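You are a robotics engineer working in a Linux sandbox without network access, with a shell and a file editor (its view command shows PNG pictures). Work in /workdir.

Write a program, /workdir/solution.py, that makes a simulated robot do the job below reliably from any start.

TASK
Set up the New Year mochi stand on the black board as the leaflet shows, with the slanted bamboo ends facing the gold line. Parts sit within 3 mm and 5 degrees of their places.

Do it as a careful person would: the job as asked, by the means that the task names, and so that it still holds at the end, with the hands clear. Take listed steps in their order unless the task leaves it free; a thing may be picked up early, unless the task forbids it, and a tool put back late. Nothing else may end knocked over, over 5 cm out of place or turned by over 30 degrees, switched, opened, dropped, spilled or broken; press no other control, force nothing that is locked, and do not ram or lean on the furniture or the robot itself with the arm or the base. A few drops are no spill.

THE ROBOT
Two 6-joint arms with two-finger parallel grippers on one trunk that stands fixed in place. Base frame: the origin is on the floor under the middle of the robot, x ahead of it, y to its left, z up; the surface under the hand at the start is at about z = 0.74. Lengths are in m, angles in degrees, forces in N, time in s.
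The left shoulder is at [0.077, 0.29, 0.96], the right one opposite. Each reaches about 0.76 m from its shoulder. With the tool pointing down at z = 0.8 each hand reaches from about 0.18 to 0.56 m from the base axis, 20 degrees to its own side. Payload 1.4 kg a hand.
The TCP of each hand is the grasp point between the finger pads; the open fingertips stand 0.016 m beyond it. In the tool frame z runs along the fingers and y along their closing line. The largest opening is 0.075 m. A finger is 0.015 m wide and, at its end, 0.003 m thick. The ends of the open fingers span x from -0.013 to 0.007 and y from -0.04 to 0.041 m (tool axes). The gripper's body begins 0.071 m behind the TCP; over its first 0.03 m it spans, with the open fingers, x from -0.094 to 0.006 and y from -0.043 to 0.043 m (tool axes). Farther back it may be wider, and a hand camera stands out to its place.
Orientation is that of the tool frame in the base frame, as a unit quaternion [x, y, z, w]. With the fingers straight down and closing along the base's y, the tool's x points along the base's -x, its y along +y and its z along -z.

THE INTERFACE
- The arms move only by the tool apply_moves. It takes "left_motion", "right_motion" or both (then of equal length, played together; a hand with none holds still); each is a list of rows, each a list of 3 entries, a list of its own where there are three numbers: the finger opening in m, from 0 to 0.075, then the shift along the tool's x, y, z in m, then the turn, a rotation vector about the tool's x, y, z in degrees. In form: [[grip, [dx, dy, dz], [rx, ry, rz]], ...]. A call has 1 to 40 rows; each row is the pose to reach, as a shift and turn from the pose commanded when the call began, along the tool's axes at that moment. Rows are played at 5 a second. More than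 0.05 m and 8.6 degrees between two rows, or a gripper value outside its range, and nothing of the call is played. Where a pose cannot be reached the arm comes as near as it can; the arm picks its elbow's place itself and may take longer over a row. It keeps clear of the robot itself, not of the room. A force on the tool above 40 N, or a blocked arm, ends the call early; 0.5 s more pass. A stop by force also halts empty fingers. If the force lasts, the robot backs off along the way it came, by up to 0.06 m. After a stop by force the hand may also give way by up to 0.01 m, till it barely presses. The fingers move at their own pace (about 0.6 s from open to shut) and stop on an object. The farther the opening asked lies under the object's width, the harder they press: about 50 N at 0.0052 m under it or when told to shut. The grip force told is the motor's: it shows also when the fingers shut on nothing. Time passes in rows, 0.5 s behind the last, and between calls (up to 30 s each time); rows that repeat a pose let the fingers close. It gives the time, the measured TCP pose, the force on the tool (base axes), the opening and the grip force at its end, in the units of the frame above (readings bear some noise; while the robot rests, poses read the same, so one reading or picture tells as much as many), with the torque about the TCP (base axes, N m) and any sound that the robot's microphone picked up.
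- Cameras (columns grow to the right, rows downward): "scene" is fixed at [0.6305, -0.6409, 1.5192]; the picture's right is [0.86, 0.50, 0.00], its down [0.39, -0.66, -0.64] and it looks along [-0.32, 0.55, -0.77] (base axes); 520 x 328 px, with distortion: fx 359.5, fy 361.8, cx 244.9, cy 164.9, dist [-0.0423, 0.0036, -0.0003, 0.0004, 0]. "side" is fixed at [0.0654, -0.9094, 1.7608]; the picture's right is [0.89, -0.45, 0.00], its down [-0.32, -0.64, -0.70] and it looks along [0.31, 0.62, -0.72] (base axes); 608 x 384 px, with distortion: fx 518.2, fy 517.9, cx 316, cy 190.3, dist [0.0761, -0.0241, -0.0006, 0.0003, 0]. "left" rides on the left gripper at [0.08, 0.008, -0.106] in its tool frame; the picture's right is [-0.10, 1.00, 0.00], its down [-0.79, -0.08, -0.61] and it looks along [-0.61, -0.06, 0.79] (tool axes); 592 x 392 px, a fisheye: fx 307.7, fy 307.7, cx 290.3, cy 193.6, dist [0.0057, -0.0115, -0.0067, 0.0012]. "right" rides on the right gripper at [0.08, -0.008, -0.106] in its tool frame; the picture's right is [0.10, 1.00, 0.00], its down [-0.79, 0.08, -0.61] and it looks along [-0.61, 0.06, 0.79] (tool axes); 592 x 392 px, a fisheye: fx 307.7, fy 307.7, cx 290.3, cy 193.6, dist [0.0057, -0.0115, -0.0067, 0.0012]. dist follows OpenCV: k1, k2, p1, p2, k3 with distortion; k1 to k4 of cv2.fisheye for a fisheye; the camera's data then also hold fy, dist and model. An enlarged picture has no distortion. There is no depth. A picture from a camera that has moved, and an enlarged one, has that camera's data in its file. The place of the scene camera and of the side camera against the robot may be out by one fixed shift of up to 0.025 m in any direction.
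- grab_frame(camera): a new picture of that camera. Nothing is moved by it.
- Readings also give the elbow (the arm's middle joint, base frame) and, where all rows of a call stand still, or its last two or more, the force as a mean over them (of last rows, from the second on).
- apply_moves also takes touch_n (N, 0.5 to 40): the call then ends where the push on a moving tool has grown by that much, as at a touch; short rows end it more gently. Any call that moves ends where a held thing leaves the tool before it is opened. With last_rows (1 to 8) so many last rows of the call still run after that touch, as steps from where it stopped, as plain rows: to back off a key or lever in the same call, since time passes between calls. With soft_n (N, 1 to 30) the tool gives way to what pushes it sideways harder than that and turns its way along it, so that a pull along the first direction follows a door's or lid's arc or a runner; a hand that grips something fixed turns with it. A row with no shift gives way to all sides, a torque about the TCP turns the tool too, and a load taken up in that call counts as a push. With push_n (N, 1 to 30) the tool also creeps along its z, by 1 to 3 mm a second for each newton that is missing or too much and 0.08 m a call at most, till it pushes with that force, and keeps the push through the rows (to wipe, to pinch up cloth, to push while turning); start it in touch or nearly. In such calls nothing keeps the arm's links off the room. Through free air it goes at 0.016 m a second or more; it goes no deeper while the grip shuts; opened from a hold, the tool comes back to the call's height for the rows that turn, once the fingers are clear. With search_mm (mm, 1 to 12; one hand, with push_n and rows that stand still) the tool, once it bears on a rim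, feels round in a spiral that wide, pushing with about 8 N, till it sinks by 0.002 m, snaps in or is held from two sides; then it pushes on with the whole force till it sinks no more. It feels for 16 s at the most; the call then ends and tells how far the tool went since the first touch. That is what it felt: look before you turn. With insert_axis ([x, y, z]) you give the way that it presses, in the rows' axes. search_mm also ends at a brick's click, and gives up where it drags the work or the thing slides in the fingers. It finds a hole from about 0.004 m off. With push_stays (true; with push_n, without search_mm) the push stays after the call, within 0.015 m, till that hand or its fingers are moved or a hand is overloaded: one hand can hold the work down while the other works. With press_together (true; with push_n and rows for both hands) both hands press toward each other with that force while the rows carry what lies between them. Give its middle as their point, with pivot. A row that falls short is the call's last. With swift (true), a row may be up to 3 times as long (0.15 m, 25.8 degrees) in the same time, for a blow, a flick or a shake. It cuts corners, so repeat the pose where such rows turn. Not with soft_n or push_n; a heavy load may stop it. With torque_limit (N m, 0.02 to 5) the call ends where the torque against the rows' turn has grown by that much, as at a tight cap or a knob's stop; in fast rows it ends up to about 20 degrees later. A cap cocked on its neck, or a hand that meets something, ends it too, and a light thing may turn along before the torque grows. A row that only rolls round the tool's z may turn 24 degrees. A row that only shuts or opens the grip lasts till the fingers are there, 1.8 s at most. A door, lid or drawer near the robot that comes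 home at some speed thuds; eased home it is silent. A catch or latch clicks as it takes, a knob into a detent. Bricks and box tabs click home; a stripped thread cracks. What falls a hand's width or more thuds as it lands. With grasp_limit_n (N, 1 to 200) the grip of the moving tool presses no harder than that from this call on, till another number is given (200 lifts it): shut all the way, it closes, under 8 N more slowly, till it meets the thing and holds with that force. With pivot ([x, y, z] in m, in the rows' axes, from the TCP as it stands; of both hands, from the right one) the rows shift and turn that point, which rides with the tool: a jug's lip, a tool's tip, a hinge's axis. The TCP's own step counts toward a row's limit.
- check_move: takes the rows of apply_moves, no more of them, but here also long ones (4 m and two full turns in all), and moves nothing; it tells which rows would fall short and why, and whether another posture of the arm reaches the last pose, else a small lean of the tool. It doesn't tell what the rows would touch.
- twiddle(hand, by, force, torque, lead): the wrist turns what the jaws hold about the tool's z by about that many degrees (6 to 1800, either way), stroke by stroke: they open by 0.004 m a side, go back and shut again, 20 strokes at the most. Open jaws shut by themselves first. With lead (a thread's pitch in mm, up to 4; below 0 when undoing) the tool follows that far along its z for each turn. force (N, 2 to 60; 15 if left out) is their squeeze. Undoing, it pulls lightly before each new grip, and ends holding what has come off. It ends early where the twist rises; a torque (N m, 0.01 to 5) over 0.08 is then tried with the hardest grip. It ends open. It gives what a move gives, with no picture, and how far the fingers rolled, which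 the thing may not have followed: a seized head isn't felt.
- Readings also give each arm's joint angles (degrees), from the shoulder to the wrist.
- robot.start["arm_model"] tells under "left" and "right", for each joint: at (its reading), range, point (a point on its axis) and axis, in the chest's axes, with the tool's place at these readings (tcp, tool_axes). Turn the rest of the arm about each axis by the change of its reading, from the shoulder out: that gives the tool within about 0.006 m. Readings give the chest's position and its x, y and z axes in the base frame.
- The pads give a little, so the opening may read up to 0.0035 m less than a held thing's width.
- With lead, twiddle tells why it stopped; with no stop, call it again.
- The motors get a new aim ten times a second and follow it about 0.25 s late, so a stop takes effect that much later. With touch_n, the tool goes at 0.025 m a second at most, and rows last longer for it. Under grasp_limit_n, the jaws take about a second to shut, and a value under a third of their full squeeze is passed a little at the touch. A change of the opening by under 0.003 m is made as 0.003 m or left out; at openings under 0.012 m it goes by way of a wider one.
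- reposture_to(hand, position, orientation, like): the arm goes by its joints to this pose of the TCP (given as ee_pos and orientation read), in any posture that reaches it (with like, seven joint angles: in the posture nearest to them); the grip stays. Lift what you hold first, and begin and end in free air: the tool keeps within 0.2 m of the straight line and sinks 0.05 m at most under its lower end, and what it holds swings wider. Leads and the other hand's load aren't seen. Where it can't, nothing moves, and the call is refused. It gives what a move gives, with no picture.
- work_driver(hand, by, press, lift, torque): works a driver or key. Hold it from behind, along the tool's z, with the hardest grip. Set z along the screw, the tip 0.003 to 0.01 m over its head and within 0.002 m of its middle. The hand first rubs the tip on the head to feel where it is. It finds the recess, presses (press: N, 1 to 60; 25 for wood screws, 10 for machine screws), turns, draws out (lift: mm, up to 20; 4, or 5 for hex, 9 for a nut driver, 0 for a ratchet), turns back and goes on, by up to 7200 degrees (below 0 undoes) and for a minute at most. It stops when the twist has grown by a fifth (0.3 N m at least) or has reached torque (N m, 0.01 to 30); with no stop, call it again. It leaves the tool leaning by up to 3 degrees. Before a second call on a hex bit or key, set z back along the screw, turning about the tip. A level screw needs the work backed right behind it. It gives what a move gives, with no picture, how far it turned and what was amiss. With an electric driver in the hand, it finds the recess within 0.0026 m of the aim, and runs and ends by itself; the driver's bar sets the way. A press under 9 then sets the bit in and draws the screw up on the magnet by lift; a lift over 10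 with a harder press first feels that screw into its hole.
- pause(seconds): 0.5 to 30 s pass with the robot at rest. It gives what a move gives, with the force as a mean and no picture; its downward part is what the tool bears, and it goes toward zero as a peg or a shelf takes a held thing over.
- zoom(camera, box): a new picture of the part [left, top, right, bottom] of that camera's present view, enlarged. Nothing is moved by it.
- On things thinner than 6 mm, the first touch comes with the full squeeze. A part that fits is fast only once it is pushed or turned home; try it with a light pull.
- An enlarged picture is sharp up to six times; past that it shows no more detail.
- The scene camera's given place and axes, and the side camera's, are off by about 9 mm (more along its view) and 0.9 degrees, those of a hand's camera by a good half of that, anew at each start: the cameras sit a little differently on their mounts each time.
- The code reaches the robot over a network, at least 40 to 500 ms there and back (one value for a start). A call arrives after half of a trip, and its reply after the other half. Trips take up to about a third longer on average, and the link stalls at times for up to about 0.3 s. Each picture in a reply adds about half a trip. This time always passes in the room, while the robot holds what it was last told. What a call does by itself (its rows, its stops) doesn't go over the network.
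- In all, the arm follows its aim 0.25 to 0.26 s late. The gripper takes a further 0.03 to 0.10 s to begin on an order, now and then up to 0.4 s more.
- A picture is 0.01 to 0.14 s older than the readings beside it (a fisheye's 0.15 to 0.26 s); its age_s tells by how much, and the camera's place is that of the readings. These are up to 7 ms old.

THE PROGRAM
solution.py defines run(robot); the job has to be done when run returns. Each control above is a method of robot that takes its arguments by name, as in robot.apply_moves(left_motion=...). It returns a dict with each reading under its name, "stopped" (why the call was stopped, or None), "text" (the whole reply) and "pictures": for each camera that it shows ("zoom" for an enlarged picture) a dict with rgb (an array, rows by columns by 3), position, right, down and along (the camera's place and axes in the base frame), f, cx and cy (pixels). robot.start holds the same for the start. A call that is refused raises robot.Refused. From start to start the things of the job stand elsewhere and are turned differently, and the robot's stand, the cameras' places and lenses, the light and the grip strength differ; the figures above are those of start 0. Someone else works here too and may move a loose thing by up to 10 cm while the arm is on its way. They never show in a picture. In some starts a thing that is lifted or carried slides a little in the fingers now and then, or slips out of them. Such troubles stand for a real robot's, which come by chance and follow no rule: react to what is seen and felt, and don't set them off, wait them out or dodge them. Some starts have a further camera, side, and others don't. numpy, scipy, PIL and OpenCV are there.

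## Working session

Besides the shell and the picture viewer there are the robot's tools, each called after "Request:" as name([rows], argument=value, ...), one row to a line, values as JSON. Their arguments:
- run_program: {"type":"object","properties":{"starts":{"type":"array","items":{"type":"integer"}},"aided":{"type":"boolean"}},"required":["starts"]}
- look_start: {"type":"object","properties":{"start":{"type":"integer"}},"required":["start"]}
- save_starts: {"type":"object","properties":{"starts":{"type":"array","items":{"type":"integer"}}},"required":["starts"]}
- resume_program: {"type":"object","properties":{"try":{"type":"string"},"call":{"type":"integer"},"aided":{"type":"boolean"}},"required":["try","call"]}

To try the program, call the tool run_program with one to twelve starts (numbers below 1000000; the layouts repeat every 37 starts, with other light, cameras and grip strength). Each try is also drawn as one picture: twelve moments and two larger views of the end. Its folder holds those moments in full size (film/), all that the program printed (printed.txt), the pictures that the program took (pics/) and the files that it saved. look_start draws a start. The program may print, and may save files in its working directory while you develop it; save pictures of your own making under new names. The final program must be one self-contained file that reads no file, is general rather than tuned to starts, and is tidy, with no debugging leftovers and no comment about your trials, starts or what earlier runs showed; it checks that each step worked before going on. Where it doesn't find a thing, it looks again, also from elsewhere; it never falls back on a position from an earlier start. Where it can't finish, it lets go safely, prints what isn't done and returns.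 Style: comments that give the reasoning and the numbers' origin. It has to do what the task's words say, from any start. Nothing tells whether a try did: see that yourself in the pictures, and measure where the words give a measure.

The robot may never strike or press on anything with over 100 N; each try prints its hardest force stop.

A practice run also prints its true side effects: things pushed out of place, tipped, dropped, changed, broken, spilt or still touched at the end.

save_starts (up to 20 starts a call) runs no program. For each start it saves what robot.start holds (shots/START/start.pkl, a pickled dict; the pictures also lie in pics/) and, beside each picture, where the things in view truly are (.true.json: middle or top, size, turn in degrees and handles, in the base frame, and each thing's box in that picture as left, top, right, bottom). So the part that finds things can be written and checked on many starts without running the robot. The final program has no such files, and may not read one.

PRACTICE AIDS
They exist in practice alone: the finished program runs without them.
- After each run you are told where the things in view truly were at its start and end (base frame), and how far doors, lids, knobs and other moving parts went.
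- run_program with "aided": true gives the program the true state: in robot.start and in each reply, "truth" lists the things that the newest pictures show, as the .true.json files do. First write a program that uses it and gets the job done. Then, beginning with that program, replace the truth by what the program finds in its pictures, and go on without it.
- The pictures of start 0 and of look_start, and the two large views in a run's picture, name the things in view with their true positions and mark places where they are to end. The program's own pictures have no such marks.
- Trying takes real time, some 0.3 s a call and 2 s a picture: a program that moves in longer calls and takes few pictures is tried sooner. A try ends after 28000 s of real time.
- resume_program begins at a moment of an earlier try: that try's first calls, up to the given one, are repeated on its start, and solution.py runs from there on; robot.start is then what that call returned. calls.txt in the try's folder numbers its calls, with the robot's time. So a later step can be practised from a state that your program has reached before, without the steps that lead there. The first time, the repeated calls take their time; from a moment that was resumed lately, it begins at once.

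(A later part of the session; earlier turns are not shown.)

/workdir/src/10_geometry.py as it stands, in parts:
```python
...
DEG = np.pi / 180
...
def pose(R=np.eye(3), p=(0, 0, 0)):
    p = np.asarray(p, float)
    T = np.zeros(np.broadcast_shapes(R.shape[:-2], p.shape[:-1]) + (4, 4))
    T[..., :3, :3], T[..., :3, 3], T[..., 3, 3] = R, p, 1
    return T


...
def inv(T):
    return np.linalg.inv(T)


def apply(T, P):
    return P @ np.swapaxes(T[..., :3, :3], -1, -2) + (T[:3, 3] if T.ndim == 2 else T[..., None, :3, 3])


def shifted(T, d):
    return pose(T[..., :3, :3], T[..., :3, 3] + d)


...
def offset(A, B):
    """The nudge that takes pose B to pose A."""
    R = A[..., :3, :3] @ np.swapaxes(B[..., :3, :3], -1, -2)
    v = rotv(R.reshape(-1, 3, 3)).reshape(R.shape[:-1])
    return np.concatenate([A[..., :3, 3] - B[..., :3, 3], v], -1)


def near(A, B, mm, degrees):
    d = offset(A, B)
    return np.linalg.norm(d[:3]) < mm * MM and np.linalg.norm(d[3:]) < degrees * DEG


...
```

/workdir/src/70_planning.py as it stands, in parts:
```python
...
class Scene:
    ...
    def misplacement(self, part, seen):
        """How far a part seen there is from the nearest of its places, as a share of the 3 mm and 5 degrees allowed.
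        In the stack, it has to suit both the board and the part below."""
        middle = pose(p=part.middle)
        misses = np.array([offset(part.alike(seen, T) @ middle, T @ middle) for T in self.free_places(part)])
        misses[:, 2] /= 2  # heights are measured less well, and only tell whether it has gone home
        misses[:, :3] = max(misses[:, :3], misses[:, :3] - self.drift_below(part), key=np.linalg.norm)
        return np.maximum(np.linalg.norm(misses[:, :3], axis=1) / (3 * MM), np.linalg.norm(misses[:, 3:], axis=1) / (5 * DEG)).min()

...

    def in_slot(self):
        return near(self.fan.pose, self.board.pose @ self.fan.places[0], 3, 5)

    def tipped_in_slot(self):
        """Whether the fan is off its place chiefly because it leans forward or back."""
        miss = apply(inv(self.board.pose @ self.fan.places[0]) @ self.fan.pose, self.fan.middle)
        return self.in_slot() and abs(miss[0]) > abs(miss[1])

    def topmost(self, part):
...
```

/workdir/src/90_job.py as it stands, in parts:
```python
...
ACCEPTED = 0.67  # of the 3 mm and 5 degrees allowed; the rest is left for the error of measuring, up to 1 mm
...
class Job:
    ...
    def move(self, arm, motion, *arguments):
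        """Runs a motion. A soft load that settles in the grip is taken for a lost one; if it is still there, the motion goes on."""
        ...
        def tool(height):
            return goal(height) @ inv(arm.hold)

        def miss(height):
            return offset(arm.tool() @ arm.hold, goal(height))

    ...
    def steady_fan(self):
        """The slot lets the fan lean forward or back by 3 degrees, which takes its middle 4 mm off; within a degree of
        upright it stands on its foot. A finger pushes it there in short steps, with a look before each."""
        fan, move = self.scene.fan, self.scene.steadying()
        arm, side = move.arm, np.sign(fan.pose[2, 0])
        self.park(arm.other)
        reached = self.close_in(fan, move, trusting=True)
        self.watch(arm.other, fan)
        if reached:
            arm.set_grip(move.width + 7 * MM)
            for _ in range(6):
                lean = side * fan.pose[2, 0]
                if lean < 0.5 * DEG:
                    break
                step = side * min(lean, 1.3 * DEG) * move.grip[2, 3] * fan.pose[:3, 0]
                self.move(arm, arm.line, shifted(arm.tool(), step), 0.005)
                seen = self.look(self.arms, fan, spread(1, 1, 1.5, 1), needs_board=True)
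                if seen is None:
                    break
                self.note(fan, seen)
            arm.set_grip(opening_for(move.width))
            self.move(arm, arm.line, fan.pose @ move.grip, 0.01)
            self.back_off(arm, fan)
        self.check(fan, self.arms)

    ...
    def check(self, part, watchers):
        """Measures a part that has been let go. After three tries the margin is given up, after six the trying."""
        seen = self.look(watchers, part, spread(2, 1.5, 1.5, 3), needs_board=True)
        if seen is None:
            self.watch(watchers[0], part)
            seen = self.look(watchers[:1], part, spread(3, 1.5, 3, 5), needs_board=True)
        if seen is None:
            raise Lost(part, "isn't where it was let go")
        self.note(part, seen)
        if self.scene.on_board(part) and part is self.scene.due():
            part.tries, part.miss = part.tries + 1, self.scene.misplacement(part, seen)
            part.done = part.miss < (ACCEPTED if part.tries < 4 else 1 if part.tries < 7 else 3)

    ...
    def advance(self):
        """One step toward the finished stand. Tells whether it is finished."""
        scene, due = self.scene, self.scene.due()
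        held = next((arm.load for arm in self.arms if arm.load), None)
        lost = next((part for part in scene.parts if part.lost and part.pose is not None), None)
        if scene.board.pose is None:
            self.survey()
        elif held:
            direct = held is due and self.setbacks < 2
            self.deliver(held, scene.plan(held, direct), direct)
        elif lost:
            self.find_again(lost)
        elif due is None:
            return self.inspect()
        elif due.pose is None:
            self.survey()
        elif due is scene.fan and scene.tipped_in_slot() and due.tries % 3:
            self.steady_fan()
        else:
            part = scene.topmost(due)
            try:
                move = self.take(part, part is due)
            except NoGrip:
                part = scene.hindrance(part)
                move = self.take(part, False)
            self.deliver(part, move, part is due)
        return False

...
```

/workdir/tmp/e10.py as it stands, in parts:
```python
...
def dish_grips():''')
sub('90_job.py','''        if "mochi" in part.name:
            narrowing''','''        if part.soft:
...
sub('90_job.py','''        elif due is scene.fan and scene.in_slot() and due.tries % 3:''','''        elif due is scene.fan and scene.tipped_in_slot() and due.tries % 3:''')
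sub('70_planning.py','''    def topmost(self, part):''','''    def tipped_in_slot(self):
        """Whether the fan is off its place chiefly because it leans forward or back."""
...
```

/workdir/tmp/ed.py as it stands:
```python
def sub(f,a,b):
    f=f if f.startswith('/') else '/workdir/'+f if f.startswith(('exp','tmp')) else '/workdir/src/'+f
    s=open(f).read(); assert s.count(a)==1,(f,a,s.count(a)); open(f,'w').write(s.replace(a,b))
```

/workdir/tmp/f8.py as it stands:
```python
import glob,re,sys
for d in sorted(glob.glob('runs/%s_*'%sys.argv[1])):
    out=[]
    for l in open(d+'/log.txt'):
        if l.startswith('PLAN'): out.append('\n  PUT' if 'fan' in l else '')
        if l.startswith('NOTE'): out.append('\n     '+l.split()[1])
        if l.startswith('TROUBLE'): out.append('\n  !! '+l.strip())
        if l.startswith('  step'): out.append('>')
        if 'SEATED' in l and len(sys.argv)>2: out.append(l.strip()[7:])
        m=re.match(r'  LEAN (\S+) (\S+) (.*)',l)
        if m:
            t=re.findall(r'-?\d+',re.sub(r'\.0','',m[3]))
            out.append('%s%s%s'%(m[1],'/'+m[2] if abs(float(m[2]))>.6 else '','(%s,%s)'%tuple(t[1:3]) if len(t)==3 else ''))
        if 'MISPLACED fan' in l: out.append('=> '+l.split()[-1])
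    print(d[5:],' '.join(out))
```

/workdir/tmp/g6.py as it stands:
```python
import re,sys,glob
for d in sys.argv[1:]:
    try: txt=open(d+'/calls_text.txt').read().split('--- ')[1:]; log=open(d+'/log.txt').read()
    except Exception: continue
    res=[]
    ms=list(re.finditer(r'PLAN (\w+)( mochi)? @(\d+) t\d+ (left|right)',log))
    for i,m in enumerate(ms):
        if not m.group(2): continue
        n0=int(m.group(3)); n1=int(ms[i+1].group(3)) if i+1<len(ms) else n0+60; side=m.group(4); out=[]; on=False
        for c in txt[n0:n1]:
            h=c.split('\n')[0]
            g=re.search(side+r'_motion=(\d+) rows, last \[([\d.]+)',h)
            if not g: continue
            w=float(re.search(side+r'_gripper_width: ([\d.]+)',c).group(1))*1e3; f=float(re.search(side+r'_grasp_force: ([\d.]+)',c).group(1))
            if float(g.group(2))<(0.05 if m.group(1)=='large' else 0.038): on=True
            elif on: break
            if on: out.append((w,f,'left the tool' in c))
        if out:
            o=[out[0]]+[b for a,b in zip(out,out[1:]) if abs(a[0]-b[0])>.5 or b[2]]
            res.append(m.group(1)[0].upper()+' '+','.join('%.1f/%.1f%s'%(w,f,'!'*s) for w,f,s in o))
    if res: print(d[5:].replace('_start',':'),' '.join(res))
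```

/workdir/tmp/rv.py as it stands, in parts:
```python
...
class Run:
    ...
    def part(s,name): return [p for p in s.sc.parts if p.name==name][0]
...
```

```bash
cd /workdir && export PYTHONPATH=$PYTHONPATH:/workdir/tmp && grep -n "def near" -A5 src/10_geometry.py && python3 - <<'E'
from ed import sub
sub('90_job.py','''            self.move(arm, arm.line, fan.pose @ move.grip, 0.01)
''','''            aside = offset(fan.pose @ move.grip, arm.tool())[:3] @ fan.pose[:3, 0]
            self.move(arm, arm.line, shifted(arm.tool(), aside * fan.pose[:3, 0]), 0.01)  # so that no finger rubs on the leaf
''')
sub('90_job.py','''After three tries the margin is given up, after six the trying.''','''After five tries the margin is given up, after eight the trying.''')
sub('90_job.py','''(ACCEPTED if part.tries < 4 else 1 if part.tries < 7 else 3)''','''(ACCEPTED if part.tries < 6 else 1 if part.tries < 9 else 3)''')
sub('90_job.py','''due.tries % 3''','''due.tries % 4''')
sub('70_planning.py','''        middle = pose(p=part.middle)
        misses =''','''        middle = pose(p=part.middle)
        if part is self.fan and self.in_slot(seen):  # the slot holds its foot to half a millimetre, closer than is seen
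            seen = shifted(seen, (self.board.pose @ part.places[0] - seen)[:3, 3] * (1, 1, 0))
        misses =''')
sub('70_planning.py','''    def in_slot(self):
        return near(self.fan.pose, self.board.pose @ self.fan.places[0], 3, 5)
''','''    def in_slot(self, T):
        return near(T, self.board.pose @ self.fan.places[0], 3, 6)
''')
sub('70_planning.py','''        miss = apply(inv(self.board.pose @ self.fan.places[0]) @ self.fan.pose, self.fan.middle)
        return self.in_slot() and abs(miss[0]) > abs(miss[1])
''','''        forward, sideways = np.abs(self.fan.pose[2, :2])
        return self.in_slot(self.fan.pose) and forward > max(sideways, 1 * DEG)
''')
E
grep -n "in_slot" src/*.py exp/hook.py tmp/sim.py; cat tmp/sumr.py; python3 build.py src/*.py exp/hook.py; for i in 0 13; do timeout 300 python3 tmp/sim.py $i 2>&1 | tail -3 | cut -c1-400 & done; wait
```

```text
106:def near(A, B, mm, degrees):
107-    d = offset(A, B)
108-    return np.linalg.norm(d[:3]) < mm * MM and np.linalg.norm(d[3:]) < degrees * DEG
109-
110-
111-class Solid:
src/70_planning.py:190:        if part is self.fan and self.in_slot(seen):  # the slot holds its foot to half a millimetre, closer than is seen
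src/70_planning.py:219:    def in_slot(self, T):
src/70_planning.py:222:    def tipped_in_slot(self):
src/70_planning.py:225:        return self.in_slot(self.fan.pose) and forward > max(sideways, 1 * DEG)
src/90_job.py:446:        elif due is scene.fan and scene.tipped_in_slot() and due.tries % 4:
# compact summary of a run's logs
import sys,glob,re
for d in sorted(glob.glob(f'/workdir/runs/{sys.argv[1]}_start*'),key=lambda d:int(d.split('start')[1])):
    if len(sys.argv)>2 and d.split('start')[1] not in sys.argv[2:]: continue
    out=[]; last=''
    for l in open(d+'/log.txt'):
        l=l.rstrip()
        if l.startswith('PLAN'):
            m=re.match(r'PLAN (.*) @(\d+) t\d+ (\w)\w+ cost (\S+)',l); out.append('| %s@%s%s%s'%(m.group(1)[:3],m.group(2),m.group(3),'*' if ('-22.0]' in l or 'handover' in l) else ''))
        elif 'measure' in l:
            last=l
            if 'NONE' in l: out.append('NONE')
        elif 'SEATED False' in l: out.append('unseated')
        elif 'MISPLACED' in l:
            m=re.search(r'est-truth (\S+) (\S+)',last); out.append(l.split()[-1]+('(%s,%s)'%m.groups() if m else ''))
        elif 'board False' in l: out.append('nb')
        elif '!!' in l: out.append('!'+('left' if 'left the tool' in l else l[6:90]))
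        elif l.startswith(('TROUBLE','END','NOTE')) or 'Error' in l: out.append('<'+l[:110]+'>')
    print(d.split('start')[1],' '.join(out))
0 0 17s/215s pedl 0.3 | disr 0.1 | larr 0.7 | smar 0.5 | orar 0.8 | fanr 0.3 | face 0.76 | posl 1.3 | posr 0.5 OK
13 0 23s/291s pedl 0.2 | disl 0.1 | larr 0.7 | smar 0.5 | orar 0.6 | fanHr 3.9 | face 0.49 | fanl 0.3 | face 0.82 | pos*l 1.7 | posl 0.5 | pos*r 1.8 | posr 0.5 OK
```

Request:
run_program(starts=[13,14,15,17,19,6,7,11], aided=true)

```text
start 13: the program ran to its end; ended at 1012 s after 643 calls; force stops 0; side effects: ny large broken; picture: runs/033_start13/film.png
truly, at the start (base frame, m): wooden pedestal middle [0.316, 0.277, 0.764], turned 127.0 degrees; offering dish middle [0.45, 0.198, 0.753], turned 125.0 degrees; large round mochi middle [0.301, -0.304, 0.751], turned 75.0 degrees; small round mochi middle [0.32, -0.409, 0.749], turned -70.0 degrees; little orange middle [0.333, -0.037, 0.752], turned 16.0 degrees; paper fan middle [0.603, -0.324, 0.827], turned -57.0 degrees; bamboo posy middle [0.3, 0.15, 0.791], turned 113.0 degrees; bamboo posy middle [0.52, -0.295, 0.791], turned 55.0 degrees; lacquer board middle [0.458, -0.045, 0.756], turned -90.0 degrees; teacup lid middle [0.32, -0.69, 0.755], turned 90.0 degrees; mochi stand leaflet middle [0.663, 0.006, 0.873], turned -92.0 degrees; blue teacup middle [0.29, -0.8, 0.773], turned 90.0 degrees; wooden saucer middle [0.42, -0.78, 0.748], turned 90.0 degrees; stone holder middle [0.604, -0.323, 0.757], turned -57.0 degrees
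truly, at the end (base frame, m): wooden pedestal middle [0.452, -0.045, 0.786], turned 180.0 degrees; offering dish middle [0.453, -0.045, 0.815], turned 180.0 degrees; large round mochi middle [0.452, -0.045, 0.825], turned 87.0 degrees; small round mochi middle [0.451, -0.046, 0.846], turned 94.0 degrees; little orange middle [0.452, -0.046, 0.868], turned -89.0 degrees; paper fan middle [0.518, -0.045, 0.825], turned -88.0 degrees; bamboo posy middle [0.452, 0.052, 0.806], turned -90.0 degrees; bamboo posy middle [0.453, -0.143, 0.806], turned -90.0 degrees; thumb nut middle [0.352, 0.585, 0.749], turned 90.0 degrees; thumb nut middle [0.352, 0.665, 0.749], turned 90.0 degrees; teacup lid middle [0.32, -0.69, 0.755], turned 90.0 degrees; wooden pusher middle [0.442, 0.565, 0.768], turned 90.0 degrees; wooden pusher middle [0.442, 0.65, 0.768], turned 90.0 degrees; blue teacup middle [0.29, -0.8, 0.773], turned 90.0 degrees; wooden pusher middle [0.522, 0.615, 0.768], turned 90.0 degrees; wooden saucer middle [0.42, -0.78, 0.748], turned 90.0 degrees
not in its place: large mochi

start 14: the program ran to its end; ended at 656 s after 364 calls; force stops 0; side effects: none; picture: runs/033_start14/film.png
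truly, at the start (base frame, m): wooden pedestal middle [0.32, -0.099, 0.764], turned -131.0 degrees; offering dish middle [0.381, 0.203, 0.753], turned 87.0 degrees; large round mochi middle [0.541, -0.426, 0.751], turned 168.0 degrees; small round mochi middle [0.349, -0.289, 0.749], turned 140.0 degrees; little orange middle [0.345, -0.472, 0.752], turned -72.0 degrees; paper fan middle [0.551, -0.333, 0.827], turned -119.0 degrees; bamboo posy middle [0.32, 0.04, 0.791], turned 99.0 degrees; bamboo posy middle [0.462, -0.276, 0.791], turned 84.0 degrees; lacquer board middle [0.458, -0.045, 0.756], turned -90.0 degrees; stone holder middle [0.553, -0.334, 0.757], turned -119.0 degrees; mochi stand leaflet middle [0.687, -0.038, 0.873], turned -100.0 degrees; teacup lid middle [0.32, -0.69, 0.755], turned 90.0 degrees
truly, at the end (base frame, m): wooden pedestal middle [0.452, -0.045, 0.786], turned 180.0 degrees; offering dish middle [0.452, -0.045, 0.815], turned 0.0 degrees; large round mochi middle [0.451, -0.045, 0.825], turned -137.0 degrees; small round mochi middle [0.452, -0.045, 0.846], turned -57.0 degrees; little orange middle [0.451, -0.045, 0.868], turned -90.0 degrees; paper fan middle [0.514, -0.045, 0.825], turned -90.0 degrees; bamboo posy middle [0.453, 0.052, 0.806], turned -90.0 degrees; bamboo posy middle [0.452, -0.143, 0.806], turned -90.0 degrees; thumb nut middle [0.352, 0.585, 0.749], turned 90.0 degrees; thumb nut middle [0.352, 0.665, 0.749], turned 90.0 degrees; wooden pusher middle [0.442, 0.565, 0.768], turned 90.0 degrees; teacup lid middle [0.32, -0.69, 0.755], turned 90.0 degrees; wooden pusher middle [0.442, 0.65, 0.768], turned 90.0 degrees; blue teacup middle [0.29, -0.8, 0.773], turned 90.0 degrees; wooden pusher middle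 [0.522, 0.615, 0.768], turned 90.0 degrees; wooden saucer middle [0.42, -0.78, 0.748], turned 90.0 degrees
The mochi stand is set up.

start 15: the program ran to its end; ended at 523 s after 338 calls; force stops 0; side effects: none; picture: runs/033_start15/film.png
truly, at the start (base frame, m): wooden pedestal middle [0.426, 0.079, 0.764], turned -175.0 degrees; offering dish middle [0.603, 0.241, 0.753], turned 93.0 degrees; large round mochi middle [0.396, -0.083, 0.751], turned 135.0 degrees; small round mochi middle [0.417, -0.235, 0.749], turned 96.0 degrees; little orange middle [0.399, -0.164, 0.752], turned -119.0 degrees; paper fan middle [0.613, -0.335, 0.827], turned -122.0 degrees; bamboo posy middle [0.502, 0.085, 0.791], turned -70.0 degrees; bamboo posy middle [0.528, -0.43, 0.791], turned 63.0 degrees; lacquer board middle [0.558, -0.095, 0.756], turned -90.0 degrees; stone holder middle [0.614, -0.336, 0.757], turned -122.0 degrees
truly, at the end (base frame, m): wooden pedestal middle [0.552, -0.095, 0.786], turned -180.0 degrees; offering dish middle [0.552, -0.095, 0.815], turned 90.0 degrees; large round mochi middle [0.553, -0.094, 0.825], turned 61.0 degrees; small round mochi middle [0.552, -0.095, 0.846], turned 77.0 degrees; little orange middle [0.552, -0.095, 0.868], turned -88.0 degrees; paper fan middle [0.619, -0.095, 0.825], turned -94.0 degrees; bamboo posy middle [0.502, 0.085, 0.791], turned -70.0 degrees; bamboo posy middle [0.528, -0.43, 0.791], turned 63.0 degrees; thumb nut middle [0.452, 0.535, 0.749], turned 90.0 degrees; thumb nut middle [0.452, 0.615, 0.749], turned 90.0 degrees; teacup lid middle [0.42, -0.74, 0.755], turned 90.0 degrees; wooden pusher middle [0.542, 0.515, 0.768], turned 90.0 degrees; wooden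 pusher middle [0.542, 0.6, 0.768], turned 90.0 degrees; blue teacup middle [0.39, -0.85, 0.773], turned 90.0 degrees
not in its place: fan, posy, posy; not finished: no grip takes the fan toward its place

start 17: the program ran to its end; ended at 867 s after 503 calls; force stops 0; side effects: none; picture: runs/033_start17/film.png
truly, at the start (base frame, m): wooden pedestal middle [0.546, 0.356, 0.764], turned -175.0 degrees; offering dish middle [0.488, 0.237, 0.753], turned 123.0 degrees; large round mochi middle [0.409, -0.315, 0.751], turned 87.0 degrees; small round mochi middle [0.375, -0.198, 0.749], turned 47.0 degrees; little orange middle [0.687, -0.365, 0.752], turned -127.0 degrees; paper fan middle [0.528, -0.244, 0.827], turned -84.0 degrees; bamboo posy middle [0.355, 0.136, 0.791], turned -177.0 degrees; bamboo posy middle [0.369, -0.121, 0.791], turned -41.0 degrees; lacquer board middle [0.508, 0.005, 0.756], turned -90.0 degrees; stone holder middle [0.53, -0.243, 0.757], turned -84.0 degrees
truly, at the end (base frame, m): wooden pedestal middle [0.502, 0.005, 0.786], turned -180.0 degrees; offering dish middle [0.503, 0.005, 0.815], turned 90.0 degrees; large round mochi middle [0.503, 0.005, 0.825], turned 143.0 degrees; small round mochi middle [0.503, 0.005, 0.846], turned 140.0 degrees; little orange middle [0.502, 0.004, 0.868], turned -90.0 degrees; paper fan middle [0.566, 0.005, 0.825], turned -88.0 degrees; bamboo posy middle [0.503, 0.103, 0.806], turned -91.0 degrees; bamboo posy middle [0.503, -0.093, 0.806], turned -90.0 degrees; teacup lid middle [0.37, -0.64, 0.755], turned 90.0 degrees; thumb nut middle [0.402, 0.635, 0.749], turned 90.0 degrees; blue teacup middle [0.34, -0.75, 0.773], turned 90.0 degrees; thumb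 nut middle [0.402, 0.715, 0.749], turned 90.0 degrees; wooden pusher middle [0.492, 0.615, 0.768], turned 90.0 degrees; wooden pusher middle [0.492, 0.7, 0.768], turned 90.0 degrees; wooden saucer middle [0.47, -0.73, 0.748], turned 90.0 degrees; wooden pusher middle [0.572, 0.665, 0.768], turned 90.0 degrees
The mochi stand is set up.

start 19: the program ran to its end; ended at 821 s after 424 calls; force stops 0; side effects: none; picture: runs/033_start19/film.png
truly, at the start (base frame, m): wooden pedestal middle [0.327, 0.243, 0.764], turned 4.0 degrees; offering dish middle [0.606, 0.38, 0.753], turned 158.0 degrees; large round mochi middle [0.322, 0.14, 0.751], turned -56.0 degrees; small round mochi middle [0.338, -0.137, 0.749], turned -169.0 degrees; little orange middle [0.32, 0.043, 0.752], turned 102.0 degrees; paper fan middle [0.51, -0.204, 0.827], turned -89.0 degrees; bamboo posy middle [0.362, 0.338, 0.791], turned -89.0 degrees; bamboo posy middle [0.406, -0.073, 0.791], turned 74.0 degrees; lacquer board middle [0.458, 0.105, 0.756], turned -90.0 degrees; stone holder middle [0.512, -0.204, 0.757], turned -89.0 degrees; mochi stand leaflet middle [0.686, 0.025, 0.873], turned -91.0 degrees
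truly, at the end (base frame, m): wooden pedestal middle [0.452, 0.105, 0.786], turned 0.0 degrees; offering dish middle [0.452, 0.104, 0.815], turned 90.0 degrees; large round mochi middle [0.452, 0.104, 0.825], turned -6.0 degrees; small round mochi middle [0.45, 0.105, 0.846], turned -171.0 degrees; little orange middle [0.451, 0.104, 0.868], turned -89.0 degrees; paper fan middle [0.518, 0.105, 0.825], turned -92.0 degrees; bamboo posy middle [0.452, 0.202, 0.806], turned -90.0 degrees; bamboo posy middle [0.453, 0.007, 0.806], turned -90.0 degrees; teacup lid middle [0.32, -0.54, 0.755], turned 90.0 degrees; blue teacup middle [0.29, -0.65, 0.773], turned 90.0 degrees; wooden saucer middle [0.42, -0.63, 0.748], turned 90.0 degrees; thumb nut middle [0.352, 0.735, 0.749], turned 90.0 degrees
The mochi stand is set up.

start 6: the program ran to its end; ended at 856 s after 575 calls; force stops 0; side effects: none; picture: runs/033_start6/film.png
truly, at the start (base frame, m): wooden pedestal middle [0.661, 0.287, 0.764], turned 32.0 degrees; offering dish middle [0.501, 0.283, 0.753], turned -164.0 degrees; large round mochi middle [0.44, -0.165, 0.751], turned 65.0 degrees; small round mochi middle [0.388, -0.258, 0.749], turned -166.0 degrees; little orange middle [0.513, -0.262, 0.752], turned -115.0 degrees; paper fan middle [0.583, -0.213, 0.827], turned -91.0 degrees; bamboo posy middle [0.347, 0.165, 0.791], turned 78.0 degrees; bamboo posy middle [0.385, -0.036, 0.791], turned -135.0 degrees; lacquer board middle [0.508, 0.055, 0.756], turned -90.0 degrees; stone holder middle [0.584, -0.213, 0.757], turned -91.0 degrees
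truly, at the end (base frame, m): wooden pedestal middle [0.502, 0.055, 0.786], turned 0.0 degrees; offering dish middle [0.503, 0.055, 0.815], turned -180.0 degrees; large round mochi middle [0.503, 0.056, 0.825], turned 67.0 degrees; small round mochi middle [0.502, 0.056, 0.846], turned 160.0 degrees; little orange middle [0.501, 0.055, 0.868], turned -89.0 degrees; paper fan middle [0.568, 0.055, 0.825], turned -90.0 degrees; bamboo posy middle [0.503, 0.153, 0.806], turned -90.0 degrees; bamboo posy middle [0.502, -0.042, 0.806], turned -90.0 degrees; teacup lid middle [0.37, -0.59, 0.755], turned 90.0 degrees; blue teacup middle [0.34, -0.7, 0.773], turned 90.0 degrees; thumb nut middle [0.402, 0.685, 0.749], turned 90.0 degrees; wooden saucer middle [0.47, -0.68, 0.748], turned 90.0 degrees; thumb nut middle [0.402, 0.765, 0.749], turned 90.0 degrees; wooden pusher middle [0.492, 0.665, 0.768], turned 90.0 degrees; wooden pusher middle [0.492, 0.75, 0.768], turned 90.0 degrees
The mochi stand is set up.

start 7: the program ran to its end; ended at 819 s after 426 calls; force stops 0; side effects: none; picture: runs/033_start7/film.png
truly, at the start (base frame, m): wooden pedestal middle [0.448, 0.345, 0.764], turned -73.0 degrees; offering dish middle [0.338, 0.34, 0.753], turned -81.0 degrees; large round mochi middle [0.412, -0.438, 0.751], turned 53.0 degrees; small round mochi middle [0.325, -0.284, 0.749], turned -18.0 degrees; little orange middle [0.338, -0.167, 0.752], turned 81.0 degrees; paper fan middle [0.547, -0.241, 0.827], turned -110.0 degrees; bamboo posy middle [0.316, 0.003, 0.791], turned 118.0 degrees; bamboo posy middle [0.342, -0.071, 0.791], turned -13.0 degrees; lacquer board middle [0.458, -0.045, 0.756], turned -90.0 degrees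; stone holder middle [0.548, -0.241, 0.757], turned -110.0 degrees; mochi stand leaflet middle [0.673, 0.043, 0.873], turned -82.0 degrees
truly, at the end (base frame, m): wooden pedestal middle [0.452, -0.045, 0.786], turned 180.0 degrees; offering dish middle [0.451, -0.046, 0.815], turned 180.0 degrees; large round mochi middle [0.452, -0.046, 0.825], turned 104.0 degrees; small round mochi middle [0.452, -0.043, 0.846], turned 121.0 degrees; little orange middle [0.451, -0.044, 0.868], turned -92.0 degrees; paper fan middle [0.515, -0.045, 0.825], turned -90.0 degrees; bamboo posy middle [0.453, -0.142, 0.806], turned -90.0 degrees; bamboo posy middle [0.453, 0.053, 0.806], turned -90.0 degrees; thumb nut middle [0.352, 0.585, 0.749], turned 90.0 degrees; teacup lid middle [0.32, -0.69, 0.755], turned 90.0 degrees; thumb nut middle [0.352, 0.665, 0.749], turned 90.0 degrees; wooden pusher middle [0.442, 0.565, 0.768], turned 90.0 degrees; wooden pusher middle [0.442, 0.65, 0.768], turned 90.0 degrees; blue teacup middle [0.29, -0.8, 0.773], turned 90.0 degrees; wooden pusher middle [0.522, 0.615, 0.768], turned 90.0 degrees; wooden saucer middle [0.42, -0.78, 0.748], turned 90.0 degrees
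The mochi stand is set up.

start 11: the program ran to its end; ended at 858 s after 488 calls; force stops 0; side effects: none; picture: runs/033_start11/film.png
truly, at the start (base frame, m): wooden pedestal middle [0.371, 0.409, 0.764], turned -151.0 degrees; offering dish middle [0.452, 0.243, 0.753], turned -99.0 degrees; large round mochi middle [0.449, -0.217, 0.751], turned -18.0 degrees; small round mochi middle [0.533, -0.242, 0.749], turned 176.0 degrees; little orange middle [0.475, -0.37, 0.752], turned -43.0 degrees; paper fan middle [0.638, -0.27, 0.827], turned -95.0 degrees; bamboo posy middle [0.369, 0.022, 0.791], turned -75.0 degrees; bamboo posy middle [0.546, -0.368, 0.791], turned 27.0 degrees; teacup lid middle [0.37, -0.64, 0.755], turned 90.0 degrees; blue teacup middle [0.34, -0.75, 0.773], turned 90.0 degrees; lacquer board middle [0.508, 0.005, 0.756], turned -90.0 degrees; wooden saucer middle [0.47, -0.73, 0.748], turned 90.0 degrees; mochi stand leaflet middle [0.709, 0.115, 0.873], turned -87.0 degrees
truly, at the end (base frame, m): wooden pedestal middle [0.502, 0.006, 0.786], turned 91.0 degrees; offering dish middle [0.502, 0.006, 0.815], turned -90.0 degrees; large round mochi middle [0.502, 0.005, 0.825], turned 1.0 degrees; small round mochi middle [0.504, 0.004, 0.846], turned -150.0 degrees; little orange middle [0.503, 0.005, 0.868], turned -91.0 degrees; paper fan middle [0.567, 0.006, 0.825], turned -92.0 degrees; bamboo posy middle [0.501, 0.103, 0.806], turned -89.0 degrees; bamboo posy middle [0.503, -0.093, 0.806], turned -88.0 degrees; teacup lid middle [0.37, -0.64, 0.755], turned 90.0 degrees; thumb nut middle [0.402, 0.635, 0.749], turned 90.0 degrees; blue teacup middle [0.34, -0.75, 0.773], turned 90.0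 degrees; thumb nut middle [0.402, 0.715, 0.749], turned 90.0 degrees; wooden pusher middle [0.492, 0.615, 0.768], turned 90.0 degrees; wooden pusher middle [0.492, 0.7, 0.768], turned 90.0 degrees; wooden saucer middle [0.47, -0.73, 0.748], turned 90.0 degrees; wooden pusher middle [0.572, 0.665, 0.768], turned 90.0 degrees
The mochi stand is set up.
```

```bash
cd /workdir; python3 tmp/sumr.py 033; python3 tmp/g6.py runs/033_*; python3 tmp/f8.py 033 | sed 's/  */ /g'
```

```text
6 | ped@20l 0.26(0.8,-0.2) | dis@44l 0.35(0.0,-0.2) | lar@65r 0.56(-0.5,0.4) | sma@99r 0.35(-0.5,-0.1) | ora@125r 0.26(0.3,0.4) | fan@148r* nb nb | fan@172l 1.32(0.1,-0.1) | fan@199r 1.06(0.9,0.5) <NOTE steady> 0.78(0.1,0.6) <NOTE steady> 0.77(-0.1,0.6) | fan@364r 1.27(0.2,0.1) | fan@446r 0.12(-0.4,0.8) | pos@482r 0.23(-0.7,-1.0) | pos@510r* | pos@527l 0.52(0.5,0.3) 0.29(0.7,0.4) 0.40(0.2,0.1) 0.84(0.4,1.1) 0.68(0.3,1.0) 0.39(0.8,1.1) 0.11(0.6,1.1) 0.29(0.3,-0.2) 0.64(0.6,0.9) <END @575 t856 cpu 74>
7 | ped@20l 0.14(0.2,-0.3) | dis@45l 0.23(1.2,0.4) | lar@67r 0.35(0.4,0.2) | sma@90r 1.01(0.3,-0.5) | sma@110r 0.56(-0.1,-1.4) | ora@129r 0.48(0.2,0.2) | fan@150r 0.68(0.6,1.0) <NOTE steady> 0.77(0.2,0.6) <NOTE steady> 1.40(0.2,0.5) <NOTE steady> 0.70(0.6,0.6) | fan@273r 0.71(0.6,0.7) <NOTE steady> 0.78(0.2,0.3) | pos@333l* | pos@354r 0.15(-0.6,-0.8) | pos@379r 0.25(-0.4,0.1) 0.18(-0.0,0.1) 0.34(1.0,0.0) 0.26(0.5,1.0) 1.17(0.6,0.3) 0.60(0.8,0.7) 0.97(0.8,0.5) 0.50(0.2,-0.1) 0.57(0.2,0.9) <END @426 t819 cpu 65>
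11 | ped@20l 0.20(0.4,-0.5) | dis@41l 0.27(-0.2,-0.0) | lar@66r 0.44(-0.5,-0.4) | sma@88r 0.62(-1.0,-0.6) | ora@112r 0.38(0.1,-0.2) | fan@142r* | fan@164l 0.99(0.1,0.7) <NOTE steady> 0.83(0.7,0.4) | fan@236l <TROUBLE @330 t589 the fan won't go into its place> | fan@330l 1.06(0.2,1.6) <NOTE steady> 0.51(-0.0,1.5) | pos@396l 0.28(-1.1,0.4) | pos@423r* | pos@441r 0.31(-0.4,0.1) 0.25(-0.4,0.3) 0.38(0.1,0.4) 0.47(0.4,0.8) 1.15(-0.0,1.1) 0.74(0.2,1.2) 0.61(1.3,1.5) 0.29(-0.9,0.9) 0.73(1.8,1.1) <END @488 t858 cpu 68>
13 | ped@20l 0.06(0.0,-0.2) | dis@44l 0.21(-0.4,-0.2) | lar@69r <TROUBLE @81 t144 the large mochi has slipped out of the fingers> | lar@84r NONE <TROUBLE @87 t159 the large mochi isn't where it was> | lar@90r NONE <TROUBLE @93 t174 the large mochi isn't where it was> | lar@96r <TROUBLE @110 t210 the large mochi has slipped out of the fingers> | lar@113r 1.24(0.9,-0.1) | lar@135r 1.11(1.7,0.4) | lar@157r 1.26(0.6,0.0) | lar@175r 1.18(1.6,0.5) | lar@197r 1.27(1.5,0.0) | lar@219r <TROUBLE @233 t387 the large mochi has slipped out of the fingers> | lar@236r 1.09(1.2,0.9) | lar@255r 1.23(1.5,0.5) | lar@273r 1.12(1.9,0.8) | lar@295r 1.17(1.3,-0.4) | sma@317r 0.95(-0.7,0.2) | sma@339r 0.61(-0.1,-0.4) | ora@359r 0.68(0.9,0.3) | ora@378r 0.63(0.6,0.4) | fan@394r* | fan@417l 1.47(0.3,0.6) | fan@448r 0.42(0.1,0.3) | pos@527l* | pos@546l 0.27(0.4,0.3) | pos@571r* | pos@593r 0.39(-0.2,-0.8) 0.35(0.4,0.9) 0.13(-0.7,-0.2) NONE 0.30(0.7,0.4) 0.83(0.7,1.2) 0.52(0.9,0.5) 0.15(0.1,0.7) 0.36(-0.1,-0.6) <END @643 t1012 cpu 110>
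14 | ped@20r 0.28(0.6,0.6) | dis@40l 0.24(0.6,0.3) | lar@66r 0.15(1.1,0.4) | sma@101r 0.69(-0.3,-0.5) | sma@120r 0.41(-0.1,-0.7) | ora@139r 0.22(1.1,0.2) | fan@158r 0.90(-0.5,1.1) <NOTE steady> 0.72(2.2,0.9) | fan@226r 0.15(0.3,0.9) | pos@264r 0.31(0.5,-0.8) | pos@291l* | pos@310l 0.57(0.7,1.2) 0.29(0.6,0.3) 0.38(1.1,-0.1) 0.78(1.1,2.3) 0.62(1.7,0.7) 0.73(2.3,1.3) 1.19(2.2,0.7) 0.85(0.5,-2.4) 0.96(1.7,0.9) 0.69(1.0,0.3) <END @364 t656 cpu 59>
15 | ped@20r 0.19(0.4,0.4) | dis@46l 0.16(0.3,0.0) | lar@73r 0.67(-0.5,0.5) | lar@97r 0.61(-0.2,0.7) | sma@119r 1.08(-0.8,0.2) | sma@152r 0.92(-1.0,0.6) | sma@172r 0.37(-0.8,0.8) | ora@190r 0.41(0.4,0.7) | fan@207r* | fan@232l nb nb nb 1.35(0.2,0.3) <NOTE steady> 0.77(0.3,0.2) <TROUBLE @336 t506 no grip takes the fan toward its place> <TROUBLE @336 t506 no grip takes the fan toward its place> <TROUBLE @336 t506 no grip takes the fan toward its place> <TROUBLE @336 t506 no grip takes the fan toward its place> <TROUBLE @336 t506 no grip takes the fan toward its place> <TROUBLE @336 t506 no grip takes the fan toward its place> <TROUBLE @336 t506 no grip takes the fan toward its place> <TROUBLE @336 t506 no grip takes the fan toward its place> <TROUBLE @336 t506 no grip takes the fan toward its place> <TROUBLE @336 t506 no grip takes the fan toward its place> <TROUBLE @336 t506 no grip takes the fan toward its place> <TROUBLE @336 t506 no grip takes the fan toward its place> <TROUBLE @336 t506 no grip takes the fan toward its place> <TROUBLE @336 t506 no grip takes the fan toward its place> <TROUBLE @336 t506 no grip takes the fan toward its place> <TROUBLE @336 t506 no grip takes the fan toward its place> <TROUBLE @336 t506 no grip takes the fan toward its place> <TROUBLE @336 t506 no grip takes the fan toward its place> <TROUBLE @336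 t506 no grip takes the fan toward its place> <TROUBLE @336 t506 no grip takes the fan toward its place> <TROUBLE @336 t506 no grip takes the fan toward its place> <TROUBLE @336 t506 no grip takes the fan toward its place> <TROUBLE @336 t506 no grip takes the fan toward its place> <TROUBLE @336 t506 no grip takes the fan toward its place> <END @338 t523 cpu 54>
17 | ped@20l 0.15(0.4,0.0) | dis@47l 0.20(0.5,0.2) | lar@67r 0.27(-0.2,0.5) | sma@93r NONE <TROUBLE @96 t192 the small mochi isn't where it was> | sma@99r 0.20(0.0,-0.1) | ora@122r 0.19(0.2,0.5) | fan@143r* | fan@167l 1.44(0.1,0.4) | fan@198l 1.23(0.9,0.6) <NOTE steady> 0.90(0.8,0.6) <NOTE steady> 0.66(0.2,0.5) | pos@305l 0.27(-0.5,0.1) | pos@347r NONE NONE NONE NONE NONE NONE NONE NONE NONE NONE <TROUBLE @412 t718 the posy won't go into its place> | pos@413r NONE NONE <TROUBLE @421 t730 the posy or its place doesn't show as it should> | pos@423r* NONE NONE NONE NONE | pos@454r 0.24(-0.5,-0.5) 0.34(0.2,0.9) 0.31(-0.3,0.6) 0.47(-0.2,1.2) 0.50(0.1,1.0) 0.22(0.6,0.8) 0.69(0.9,0.6) 0.47(0.1,0.8) 0.68(1.0,0.3) <END @503 t867 cpu 78>
19 | ped@20l 0.25(0.7,0.2) | dis@41l 0.32(0.9,1.4) | lar@61l 0.40(-0.4,0.9) | sma@83l 1.00(1.1,0.9) | sma@101l 0.43(0.9,0.7) | ora@120l 0.29(1.6,1.6) | fan@139l <TROUBLE @228 t450 the fan won't go into its place> | fan@228l 0.99(1.4,1.3) <NOTE steady> 0.82(0.3,0.5) <NOTE steady> 0.32(-0.1,0.5) | pos@325r* | pos@347r 0.31(-0.1,-0.4) | pos@373l 0.28(0.4,1.4) 0.33(-0.1,0.8) 0.35(0.4,1.7) 0.29(0.4,1.5) 0.67(1.1,1.7) 0.51(0.8,1.9) 0.73(2.2,1.5) 1.12(1.6,1.9) 0.74(1.2,2.5) 0.55(-0.2,1.4) <END @424 t821 cpu 64>
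033:11 L 49.9/3.4 S 36.7/2.9
033:13 L 45.6/0.6!,45.6/0.1! L 48.8/1.8,44.4/0.0! L 48.8/3.2 L 49.6/3.1 L 50.4/2.5 L 52.0/2.1 L 49.6/2.5 L 50.4/2.0,43.6/0.0!,46.8/0.1,43.6/0.0 L 50.4/2.6 L 51.6/1.7 L 47.2/5.2 L 49.6/2.8 S 39.2/2.4 S 39.6/1.4
033:14 L 50.2/3.0 S 37.6/2.6 S 39.1/2.7
033:15 L 52.0/1.6 L 51.3/2.2 S 38.1/2.4 S 37.7/2.3 S 35.7/4.4
033:17 L 48.8/3.0 S 37.8/2.4
033:19 L 50.0/2.7 S 37.0/3.4 S 35.7/3.7
033:6 L 51.5/2.1 S 36.7/3.8
033:7 L 50.4/1.7 S 39.0/1.9 S 36.7/2.8
033_start11 
 PUT 
 PUT => 0.99 
 steady => 0.83 
 PUT 
 !! TROUBLE @330 t589 the fan won't go into its place 
 PUT => 1.06 
 steady => 0.51 => 0.61
033_start13 
 !! TROUBLE @81 t144 the large mochi has slipped out of the fingers 
 !! TROUBLE @87 t159 the large mochi isn't where it was 
 !! TROUBLE @93 t174 the large mochi isn't where it was 
 !! TROUBLE @110 t210 the large mochi has slipped out of the fingers 
 !! TROUBLE @233 t387 the large mochi has slipped out of the fingers 
 PUT 
 PUT => 1.47 
 PUT => 0.42 => 0.52
033_start14 
 PUT => 0.90 
 steady => 0.72 
 PUT => 0.15 => 1.19 => 0.69
033_start15 
 PUT 
 PUT => 1.35 
 steady => 0.77 
 !! TROUBLE @336 t506 no grip takes the fan toward its place 
 !! TROUBLE @336 t506 no grip takes the fan toward its place 
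 !! TROUBLE @336 t506 no grip takes the fan toward its place 
 !! TROUBLE @336 t506 no grip takes the fan toward its place 
 !! TROUBLE @336 t506 no grip takes the fan toward its place 
 !! TROUBLE @336 t506 no grip takes the fan toward its place 
 !! TROUBLE @336 t506 no grip takes the fan toward its place 
 !! TROUBLE @336 t506 no grip takes the fan toward its place 
 !! TROUBLE @336 t506 no grip takes the fan toward its place 
 !! TROUBLE @336 t506 no grip takes the fan toward its place 
 !! TROUBLE @336 t506 no grip takes the fan toward its place 
 !! TROUBLE @336 t506 no grip takes the fan toward its place 
 !! TROUBLE @336 t506 no grip takes the fan toward its place 
 !! TROUBLE @336 t506 no grip takes the fan toward its place 
 !! TROUBLE @336 t506 no grip takes the fan toward its place 
 !! TROUBLE @336 t506 no grip takes the fan toward its place 
 !! TROUBLE @336 t506 no grip takes the fan toward its place 
 !! TROUBLE @336 t506 no grip takes the fan toward its place 
 !! TROUBLE @336 t506 no grip takes the fan toward its place 
 !! TROUBLE @336 t506 no grip takes the fan toward its place 
 !! TROUBLE @336 t506 no grip takes the fan toward its place 
 !! TROUBLE @336 t506 no grip takes the fan toward its place 
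 !! TROUBLE @336 t506 no grip takes the fan toward its place 
 !! TROUBLE @336 t506 no grip takes the fan toward its place
033_start17 
 !! TROUBLE @96 t192 the small mochi isn't where it was 
 PUT 
 PUT => 1.44 
 PUT => 1.23 
 steady => 0.90 
 steady => 0.66 
 !! TROUBLE @412 t718 the posy won't go into its place 
 !! TROUBLE @421 t730 the posy or its place doesn't show as it should => 0.69
033_start19 
 PUT 
 !! TROUBLE @228 t450 the fan won't go into its place 
 PUT => 0.99 
 steady => 0.82 
 steady => 0.32 => 0.73
033_start6 
 PUT 
 PUT => 1.32 
 PUT => 1.06 
 steady => 0.78 
 steady => 0.77 
 PUT => 1.27 
 PUT => 0.12 => 0.11
033_start7 
 PUT => 0.68 
 steady => 0.77 
 steady => 1.40 
 steady => 0.70 
 PUT => 0.71 
 steady => 0.78 => 0.97
```

```bash
cd /workdir && for s in 6 7 11 13 14 15 17 19; do echo == $s; awk '/^PLAN fan/{print "PUT",$5,$8,$10} /NOTE steady/{print "steady"} /SEATED/{s=$0} /measure fan/{m=$0} /MISPLACED fan/{print "   ",s; s=""; print "   ",m,"=>",$3}' runs/033_start$s/log.txt | sed 's/measure fan @[0-9]* t[0-9]*//' | grep -v "^ *$" | cut -c1-150; done
```

```text
== 6
PUT right 70/35 70/32
PUT left 60/21 >
      SEATED [-0.1 0.4 -0.1 | -0.2 0.2 0.3]
       q0.81 n471 [0.1 -0.1 0.2 | -2.8 0.0 0.2] est-truth 0.1 -0.1 z3.0 yaw 0.2 lean 2.8/3 => 1.32
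PUT right 67/25 70/22
      SEATED [-1.0 0.0 0.3 | 0.2 0.3 0.0]
       q0.78 n484 [0.1 -0.4 0.1 | 0.1 2.3 -0.8] est-truth 0.9 0.5 z0.9 yaw 0.3 lean 2.3/3 => 1.06
steady
       q0.74 n465 [-0.1 -0.1 0.1 | 0.1 1.7 -0.3] est-truth 0.1 0.6 z0.7 yaw -0.0 lean 1.7/2 => 0.78
steady
       q0.78 n469 [-0.2 0.2 0.0 | 0.1 0.1 -0.2] est-truth -0.1 0.6 z0.7 yaw 0.2 lean 0.1/0 => 0.77
PUT right 64/29 65/27
      SEATED [0.2 0.9 0.4 | -0.1 -0.2 0.2]
       q0.79 n488 [0.2 0.8 0.6 | 2.7 -0.0 -0.2] est-truth 0.2 0.1 z3.4 yaw -0.2 lean 2.7/3 => 1.27
PUT right 67/24 65/27
      SEATED [-0.5 1.1 0.5 | 0.8 0.0 0.4]
       q0.79 n488 [-0.4 1.0 0.5 | 0.2 0.0 -0.2] est-truth -0.4 0.8 z1.3 yaw -0.2 lean 0.2/0 => 0.12
      SEATED [1.4 0.0 0.0 | -0.0 -0.4 -0.1]
       q0.93 n398 [0.7 0.1 -0.1 | -0.1 0.2 0.1] est-truth 0.6 1.1 z1.2 yaw -0.2 lean 0.2/0 => 0.11
== 7
PUT right 39/43 40/41
      SEATED [-0.1 1.7 0.9 | 0.1 0.2 -0.7]
       q0.82 n557 [-0.4 1.4 0.6 | 0.3 1.4 1.2] est-truth 0.6 1.0 z1.4 yaw 0.2 lean 1.4/1 => 0.68
steady
       q0.71 n534 [-0.1 -0.3 -0.2 | -0.0 0.2 0.1] est-truth 0.2 0.6 z0.8 yaw -0.1 lean 1.7/2 => 0.77
steady
       q0.81 n547 [-0.2 -0.1 -0.1 | 0.0 0.3 -0.3] est-truth 0.2 0.5 z0.9 yaw 0.6 lean 3.0/2 => 1.40
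steady
       q0.75 n525 [0.2 -0.2 -0.1 | 0.0 0.3 1.1] est-truth 0.6 0.6 z0.8 yaw 0.2 lean 1.5/2 => 0.70
PUT right 40/43 40/41
      SEATED [-0.1 1.4 0.8 | -0.0 -0.3 0.1]
       q0.83 n555 [-0.6 1.2 0.5 | 0.3 1.5 1.4] est-truth 0.6 0.7 z1.3 yaw 0.4 lean 1.5/1 => 0.71
steady
       q0.76 n527 [-0.5 0.1 -0.3 | 0.1 0.5 -0.2] est-truth 0.2 0.3 z0.7 yaw 0.3 lean 1.7/2 => 0.78
      SEATED [0.6 -0.1 0.0 | -0.4 -1.0 0.0]
       q0.85 n393 [1.3 0.1 0.6 | -0.0 -0.4 -0.2] est-truth 0.8 0.5 z1.3 yaw 0.2 lean 2.1/3 => 0.97
== 11
PUT right 70/43 70/33
PUT left 65/70 >
      SEATED [-0.0 -0.1 0.1 | -0.2 -0.1 0.3]
       q0.76 n469 [0.2 0.6 0.0 | -0.1 2.1 1.5] est-truth 0.1 0.7 z0.8 yaw 0.5 lean 2.1/2 => 0.99
steady
       q0.78 n457 [0.3 0.8 0.0 | 0.4 0.2 1.3] est-truth 0.7 0.4 z0.8 yaw 0.2 lean 0.2/0 => 0.83
PUT left 65/26 65/24
PUT left 63/27 >
      SEATED [0.1 -0.5 0.4 | -0.7 0.3 0.8]
       q0.79 n473 [0.4 0.3 0.2 | -0.1 -2.3 -0.5] est-truth 0.2 1.6 z1.0 yaw 0.5 lean 2.3/2 => 1.06
steady
       q0.85 n533 [0.7 0.2 0.1 | 0.1 -0.5 0.5] est-truth -0.0 1.5 z0.9 yaw 0.5 lean 0.5/0 => 0.51
      SEATED [0.6 -0.3 -0.3 | 0.2 -0.3 0.4]
       q0.80 n434 [0.5 -0.1 1.0 | -0.1 0.7 -0.6] est-truth 1.3 1.5 z1.9 yaw -0.1 lean 0.1/0 => 0.61
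== 13
PUT right 60/47 59/62
PUT left 64/33 >
      SEATED [0.0 0.1 0.6 | -0.9 -0.1 -0.4]
       q0.77 n477 [0.3 0.2 0.6 | -3.2 -0.1 -0.2] est-truth 0.3 0.6 z3.4 yaw -0.2 lean 3.2/3 => 1.47
PUT right 46/40 50/39
      SEATED [0.3 0.6 1.1 | -0.0 -0.1 -0.1]
       q0.83 n530 [0.3 0.8 1.0 | 0.2 -0.1 2.1] est-truth 0.1 0.3 z1.8 yaw 0.1 lean 0.2/0 => 0.42
      SEATED [1.0 -0.7 -0.2 | 0.0 -0.2 -0.5]
       q0.79 n449 [0.2 -0.1 -0.6 | -0.2 0.4 0.5] est-truth 0.9 0.5 z1.2 yaw 0.6 lean 0.3/0 => 0.52
== 14
PUT right 44/39 45/41
      SEATED [-0.8 0.5 1.1 | -0.1 -0.1 -0.2]
       q0.63 n533 [-3.0 1.6 0.5 | 0.5 -1.9 0.4] est-truth -0.5 1.1 z1.3 yaw 0.4 lean 1.9/3 => 0.90
steady
       q0.93 n515 [1.1 0.7 -0.4 | -0.1 0.2 -0.1] est-truth 2.2 0.9 z0.3 yaw 0.4 lean 0.1/1 => 0.72
PUT right 39/42 40/37
      SEATED [-0.1 0.9 0.4 | 0.0 -0.1 -0.1]
       q0.81 n554 [-0.2 1.0 0.3 | 0.3 0.2 0.2] est-truth 0.3 0.9 z1.1 yaw 0.2 lean 0.3/1 => 0.15
      SEATED [1.0 0.0 1.2 | -0.5 -0.2 -0.0]
       q0.95 n406 [1.7 -0.4 -0.1 | -0.1 -2.7 0.0] est-truth 2.2 0.7 z1.0 yaw 0.2 lean 2.6/3 => 1.19
       q0.93 n185 [-1.0 -1.3 -0.5 | -0.4 -1.6 -1.0] est-truth 1.0 0.3 z0.6 yaw -0.8 lean 1.5/3 => 0.69
== 15
PUT right 35/15 35/25
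PUT left 83/29 >
      SEATED [0.6 -0.1 0.2 | -0.1 -1.6 -0.7]
       q0.96 n219 [0.2 0.1 -0.1 | -0.2 -2.9 -0.0] est-truth 0.2 0.3 z0.7 yaw -0.0 lean 2.9/3 => 1.35
steady
       q0.87 n434 [1.0 0.3 0.0 | 0.1 -0.2 0.5] est-truth 0.3 0.2 z0.6 yaw 0.2 lean 0.3/1 => 0.77
== 17
PUT right 70/25 70/58
PUT left 58/41 >
      SEATED [0.5 -0.8 0.2 | -1.2 0.2 -0.2]
       q0.77 n478 [-0.0 -0.9 0.3 | -3.1 0.2 0.9] est-truth 0.1 0.4 z3.1 yaw -0.1 lean 3.1/3 => 1.44
PUT left 63/32 59/35
      SEATED [0.2 0.7 0.2 | 0.2 -0.0 0.1]
       q0.79 n499 [0.3 0.6 0.1 | -0.1 2.6 0.6] est-truth 0.9 0.6 z0.9 yaw -0.4 lean 2.6/3 => 1.23
steady
       q0.84 n460 [-0.3 0.2 0.1 | 0.0 2.0 0.7] est-truth 0.8 0.6 z0.7 yaw -0.3 lean 1.9/2 => 0.90
steady
       q0.82 n452 [0.2 0.4 0.0 | 0.3 -0.9 0.2] est-truth 0.2 0.5 z0.7 yaw 0.1 lean 1.2/1 => 0.66
      SEATED [1.0 -0.3 -0.3 | 0.4 -0.2 -0.1]
       q0.92 n406 [0.1 0.1 0.5 | 0.0 -0.3 -1.1] est-truth 0.9 0.6 z1.2 yaw 0.0 lean 1.5/2 => 0.69
== 19
PUT left 65/31 65/24
PUT left 63/25 >
      SEATED [0.5 0.4 0.2 | -0.3 -0.3 0.5]
       q0.84 n511 [0.4 0.6 -0.2 | -0.5 -2.1 -0.5] est-truth 1.4 1.3 z0.6 yaw -0.5 lean 2.1/3 => 0.99
steady
       q0.88 n449 [0.1 0.2 0.2 | 0.2 -1.7 0.2] est-truth 0.3 0.5 z0.8 yaw -0.4 lean 1.8/2 => 0.82
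steady
       q0.89 n512 [-0.4 -0.1 0.0 | 0.1 0.1 -0.0] est-truth -0.1 0.5 z0.8 yaw 0.4 lean 0.3/0 => 0.32
      SEATED [-0.0 1.3 0.4 | 0.2 0.2 -0.1]
       q0.68 n429 [2.2 1.2 1.7 | 0.2 0.0 -2.1] est-truth 2.2 1.5 z2.5 yaw -1.7 lean 0.2/0 => 0.73
```

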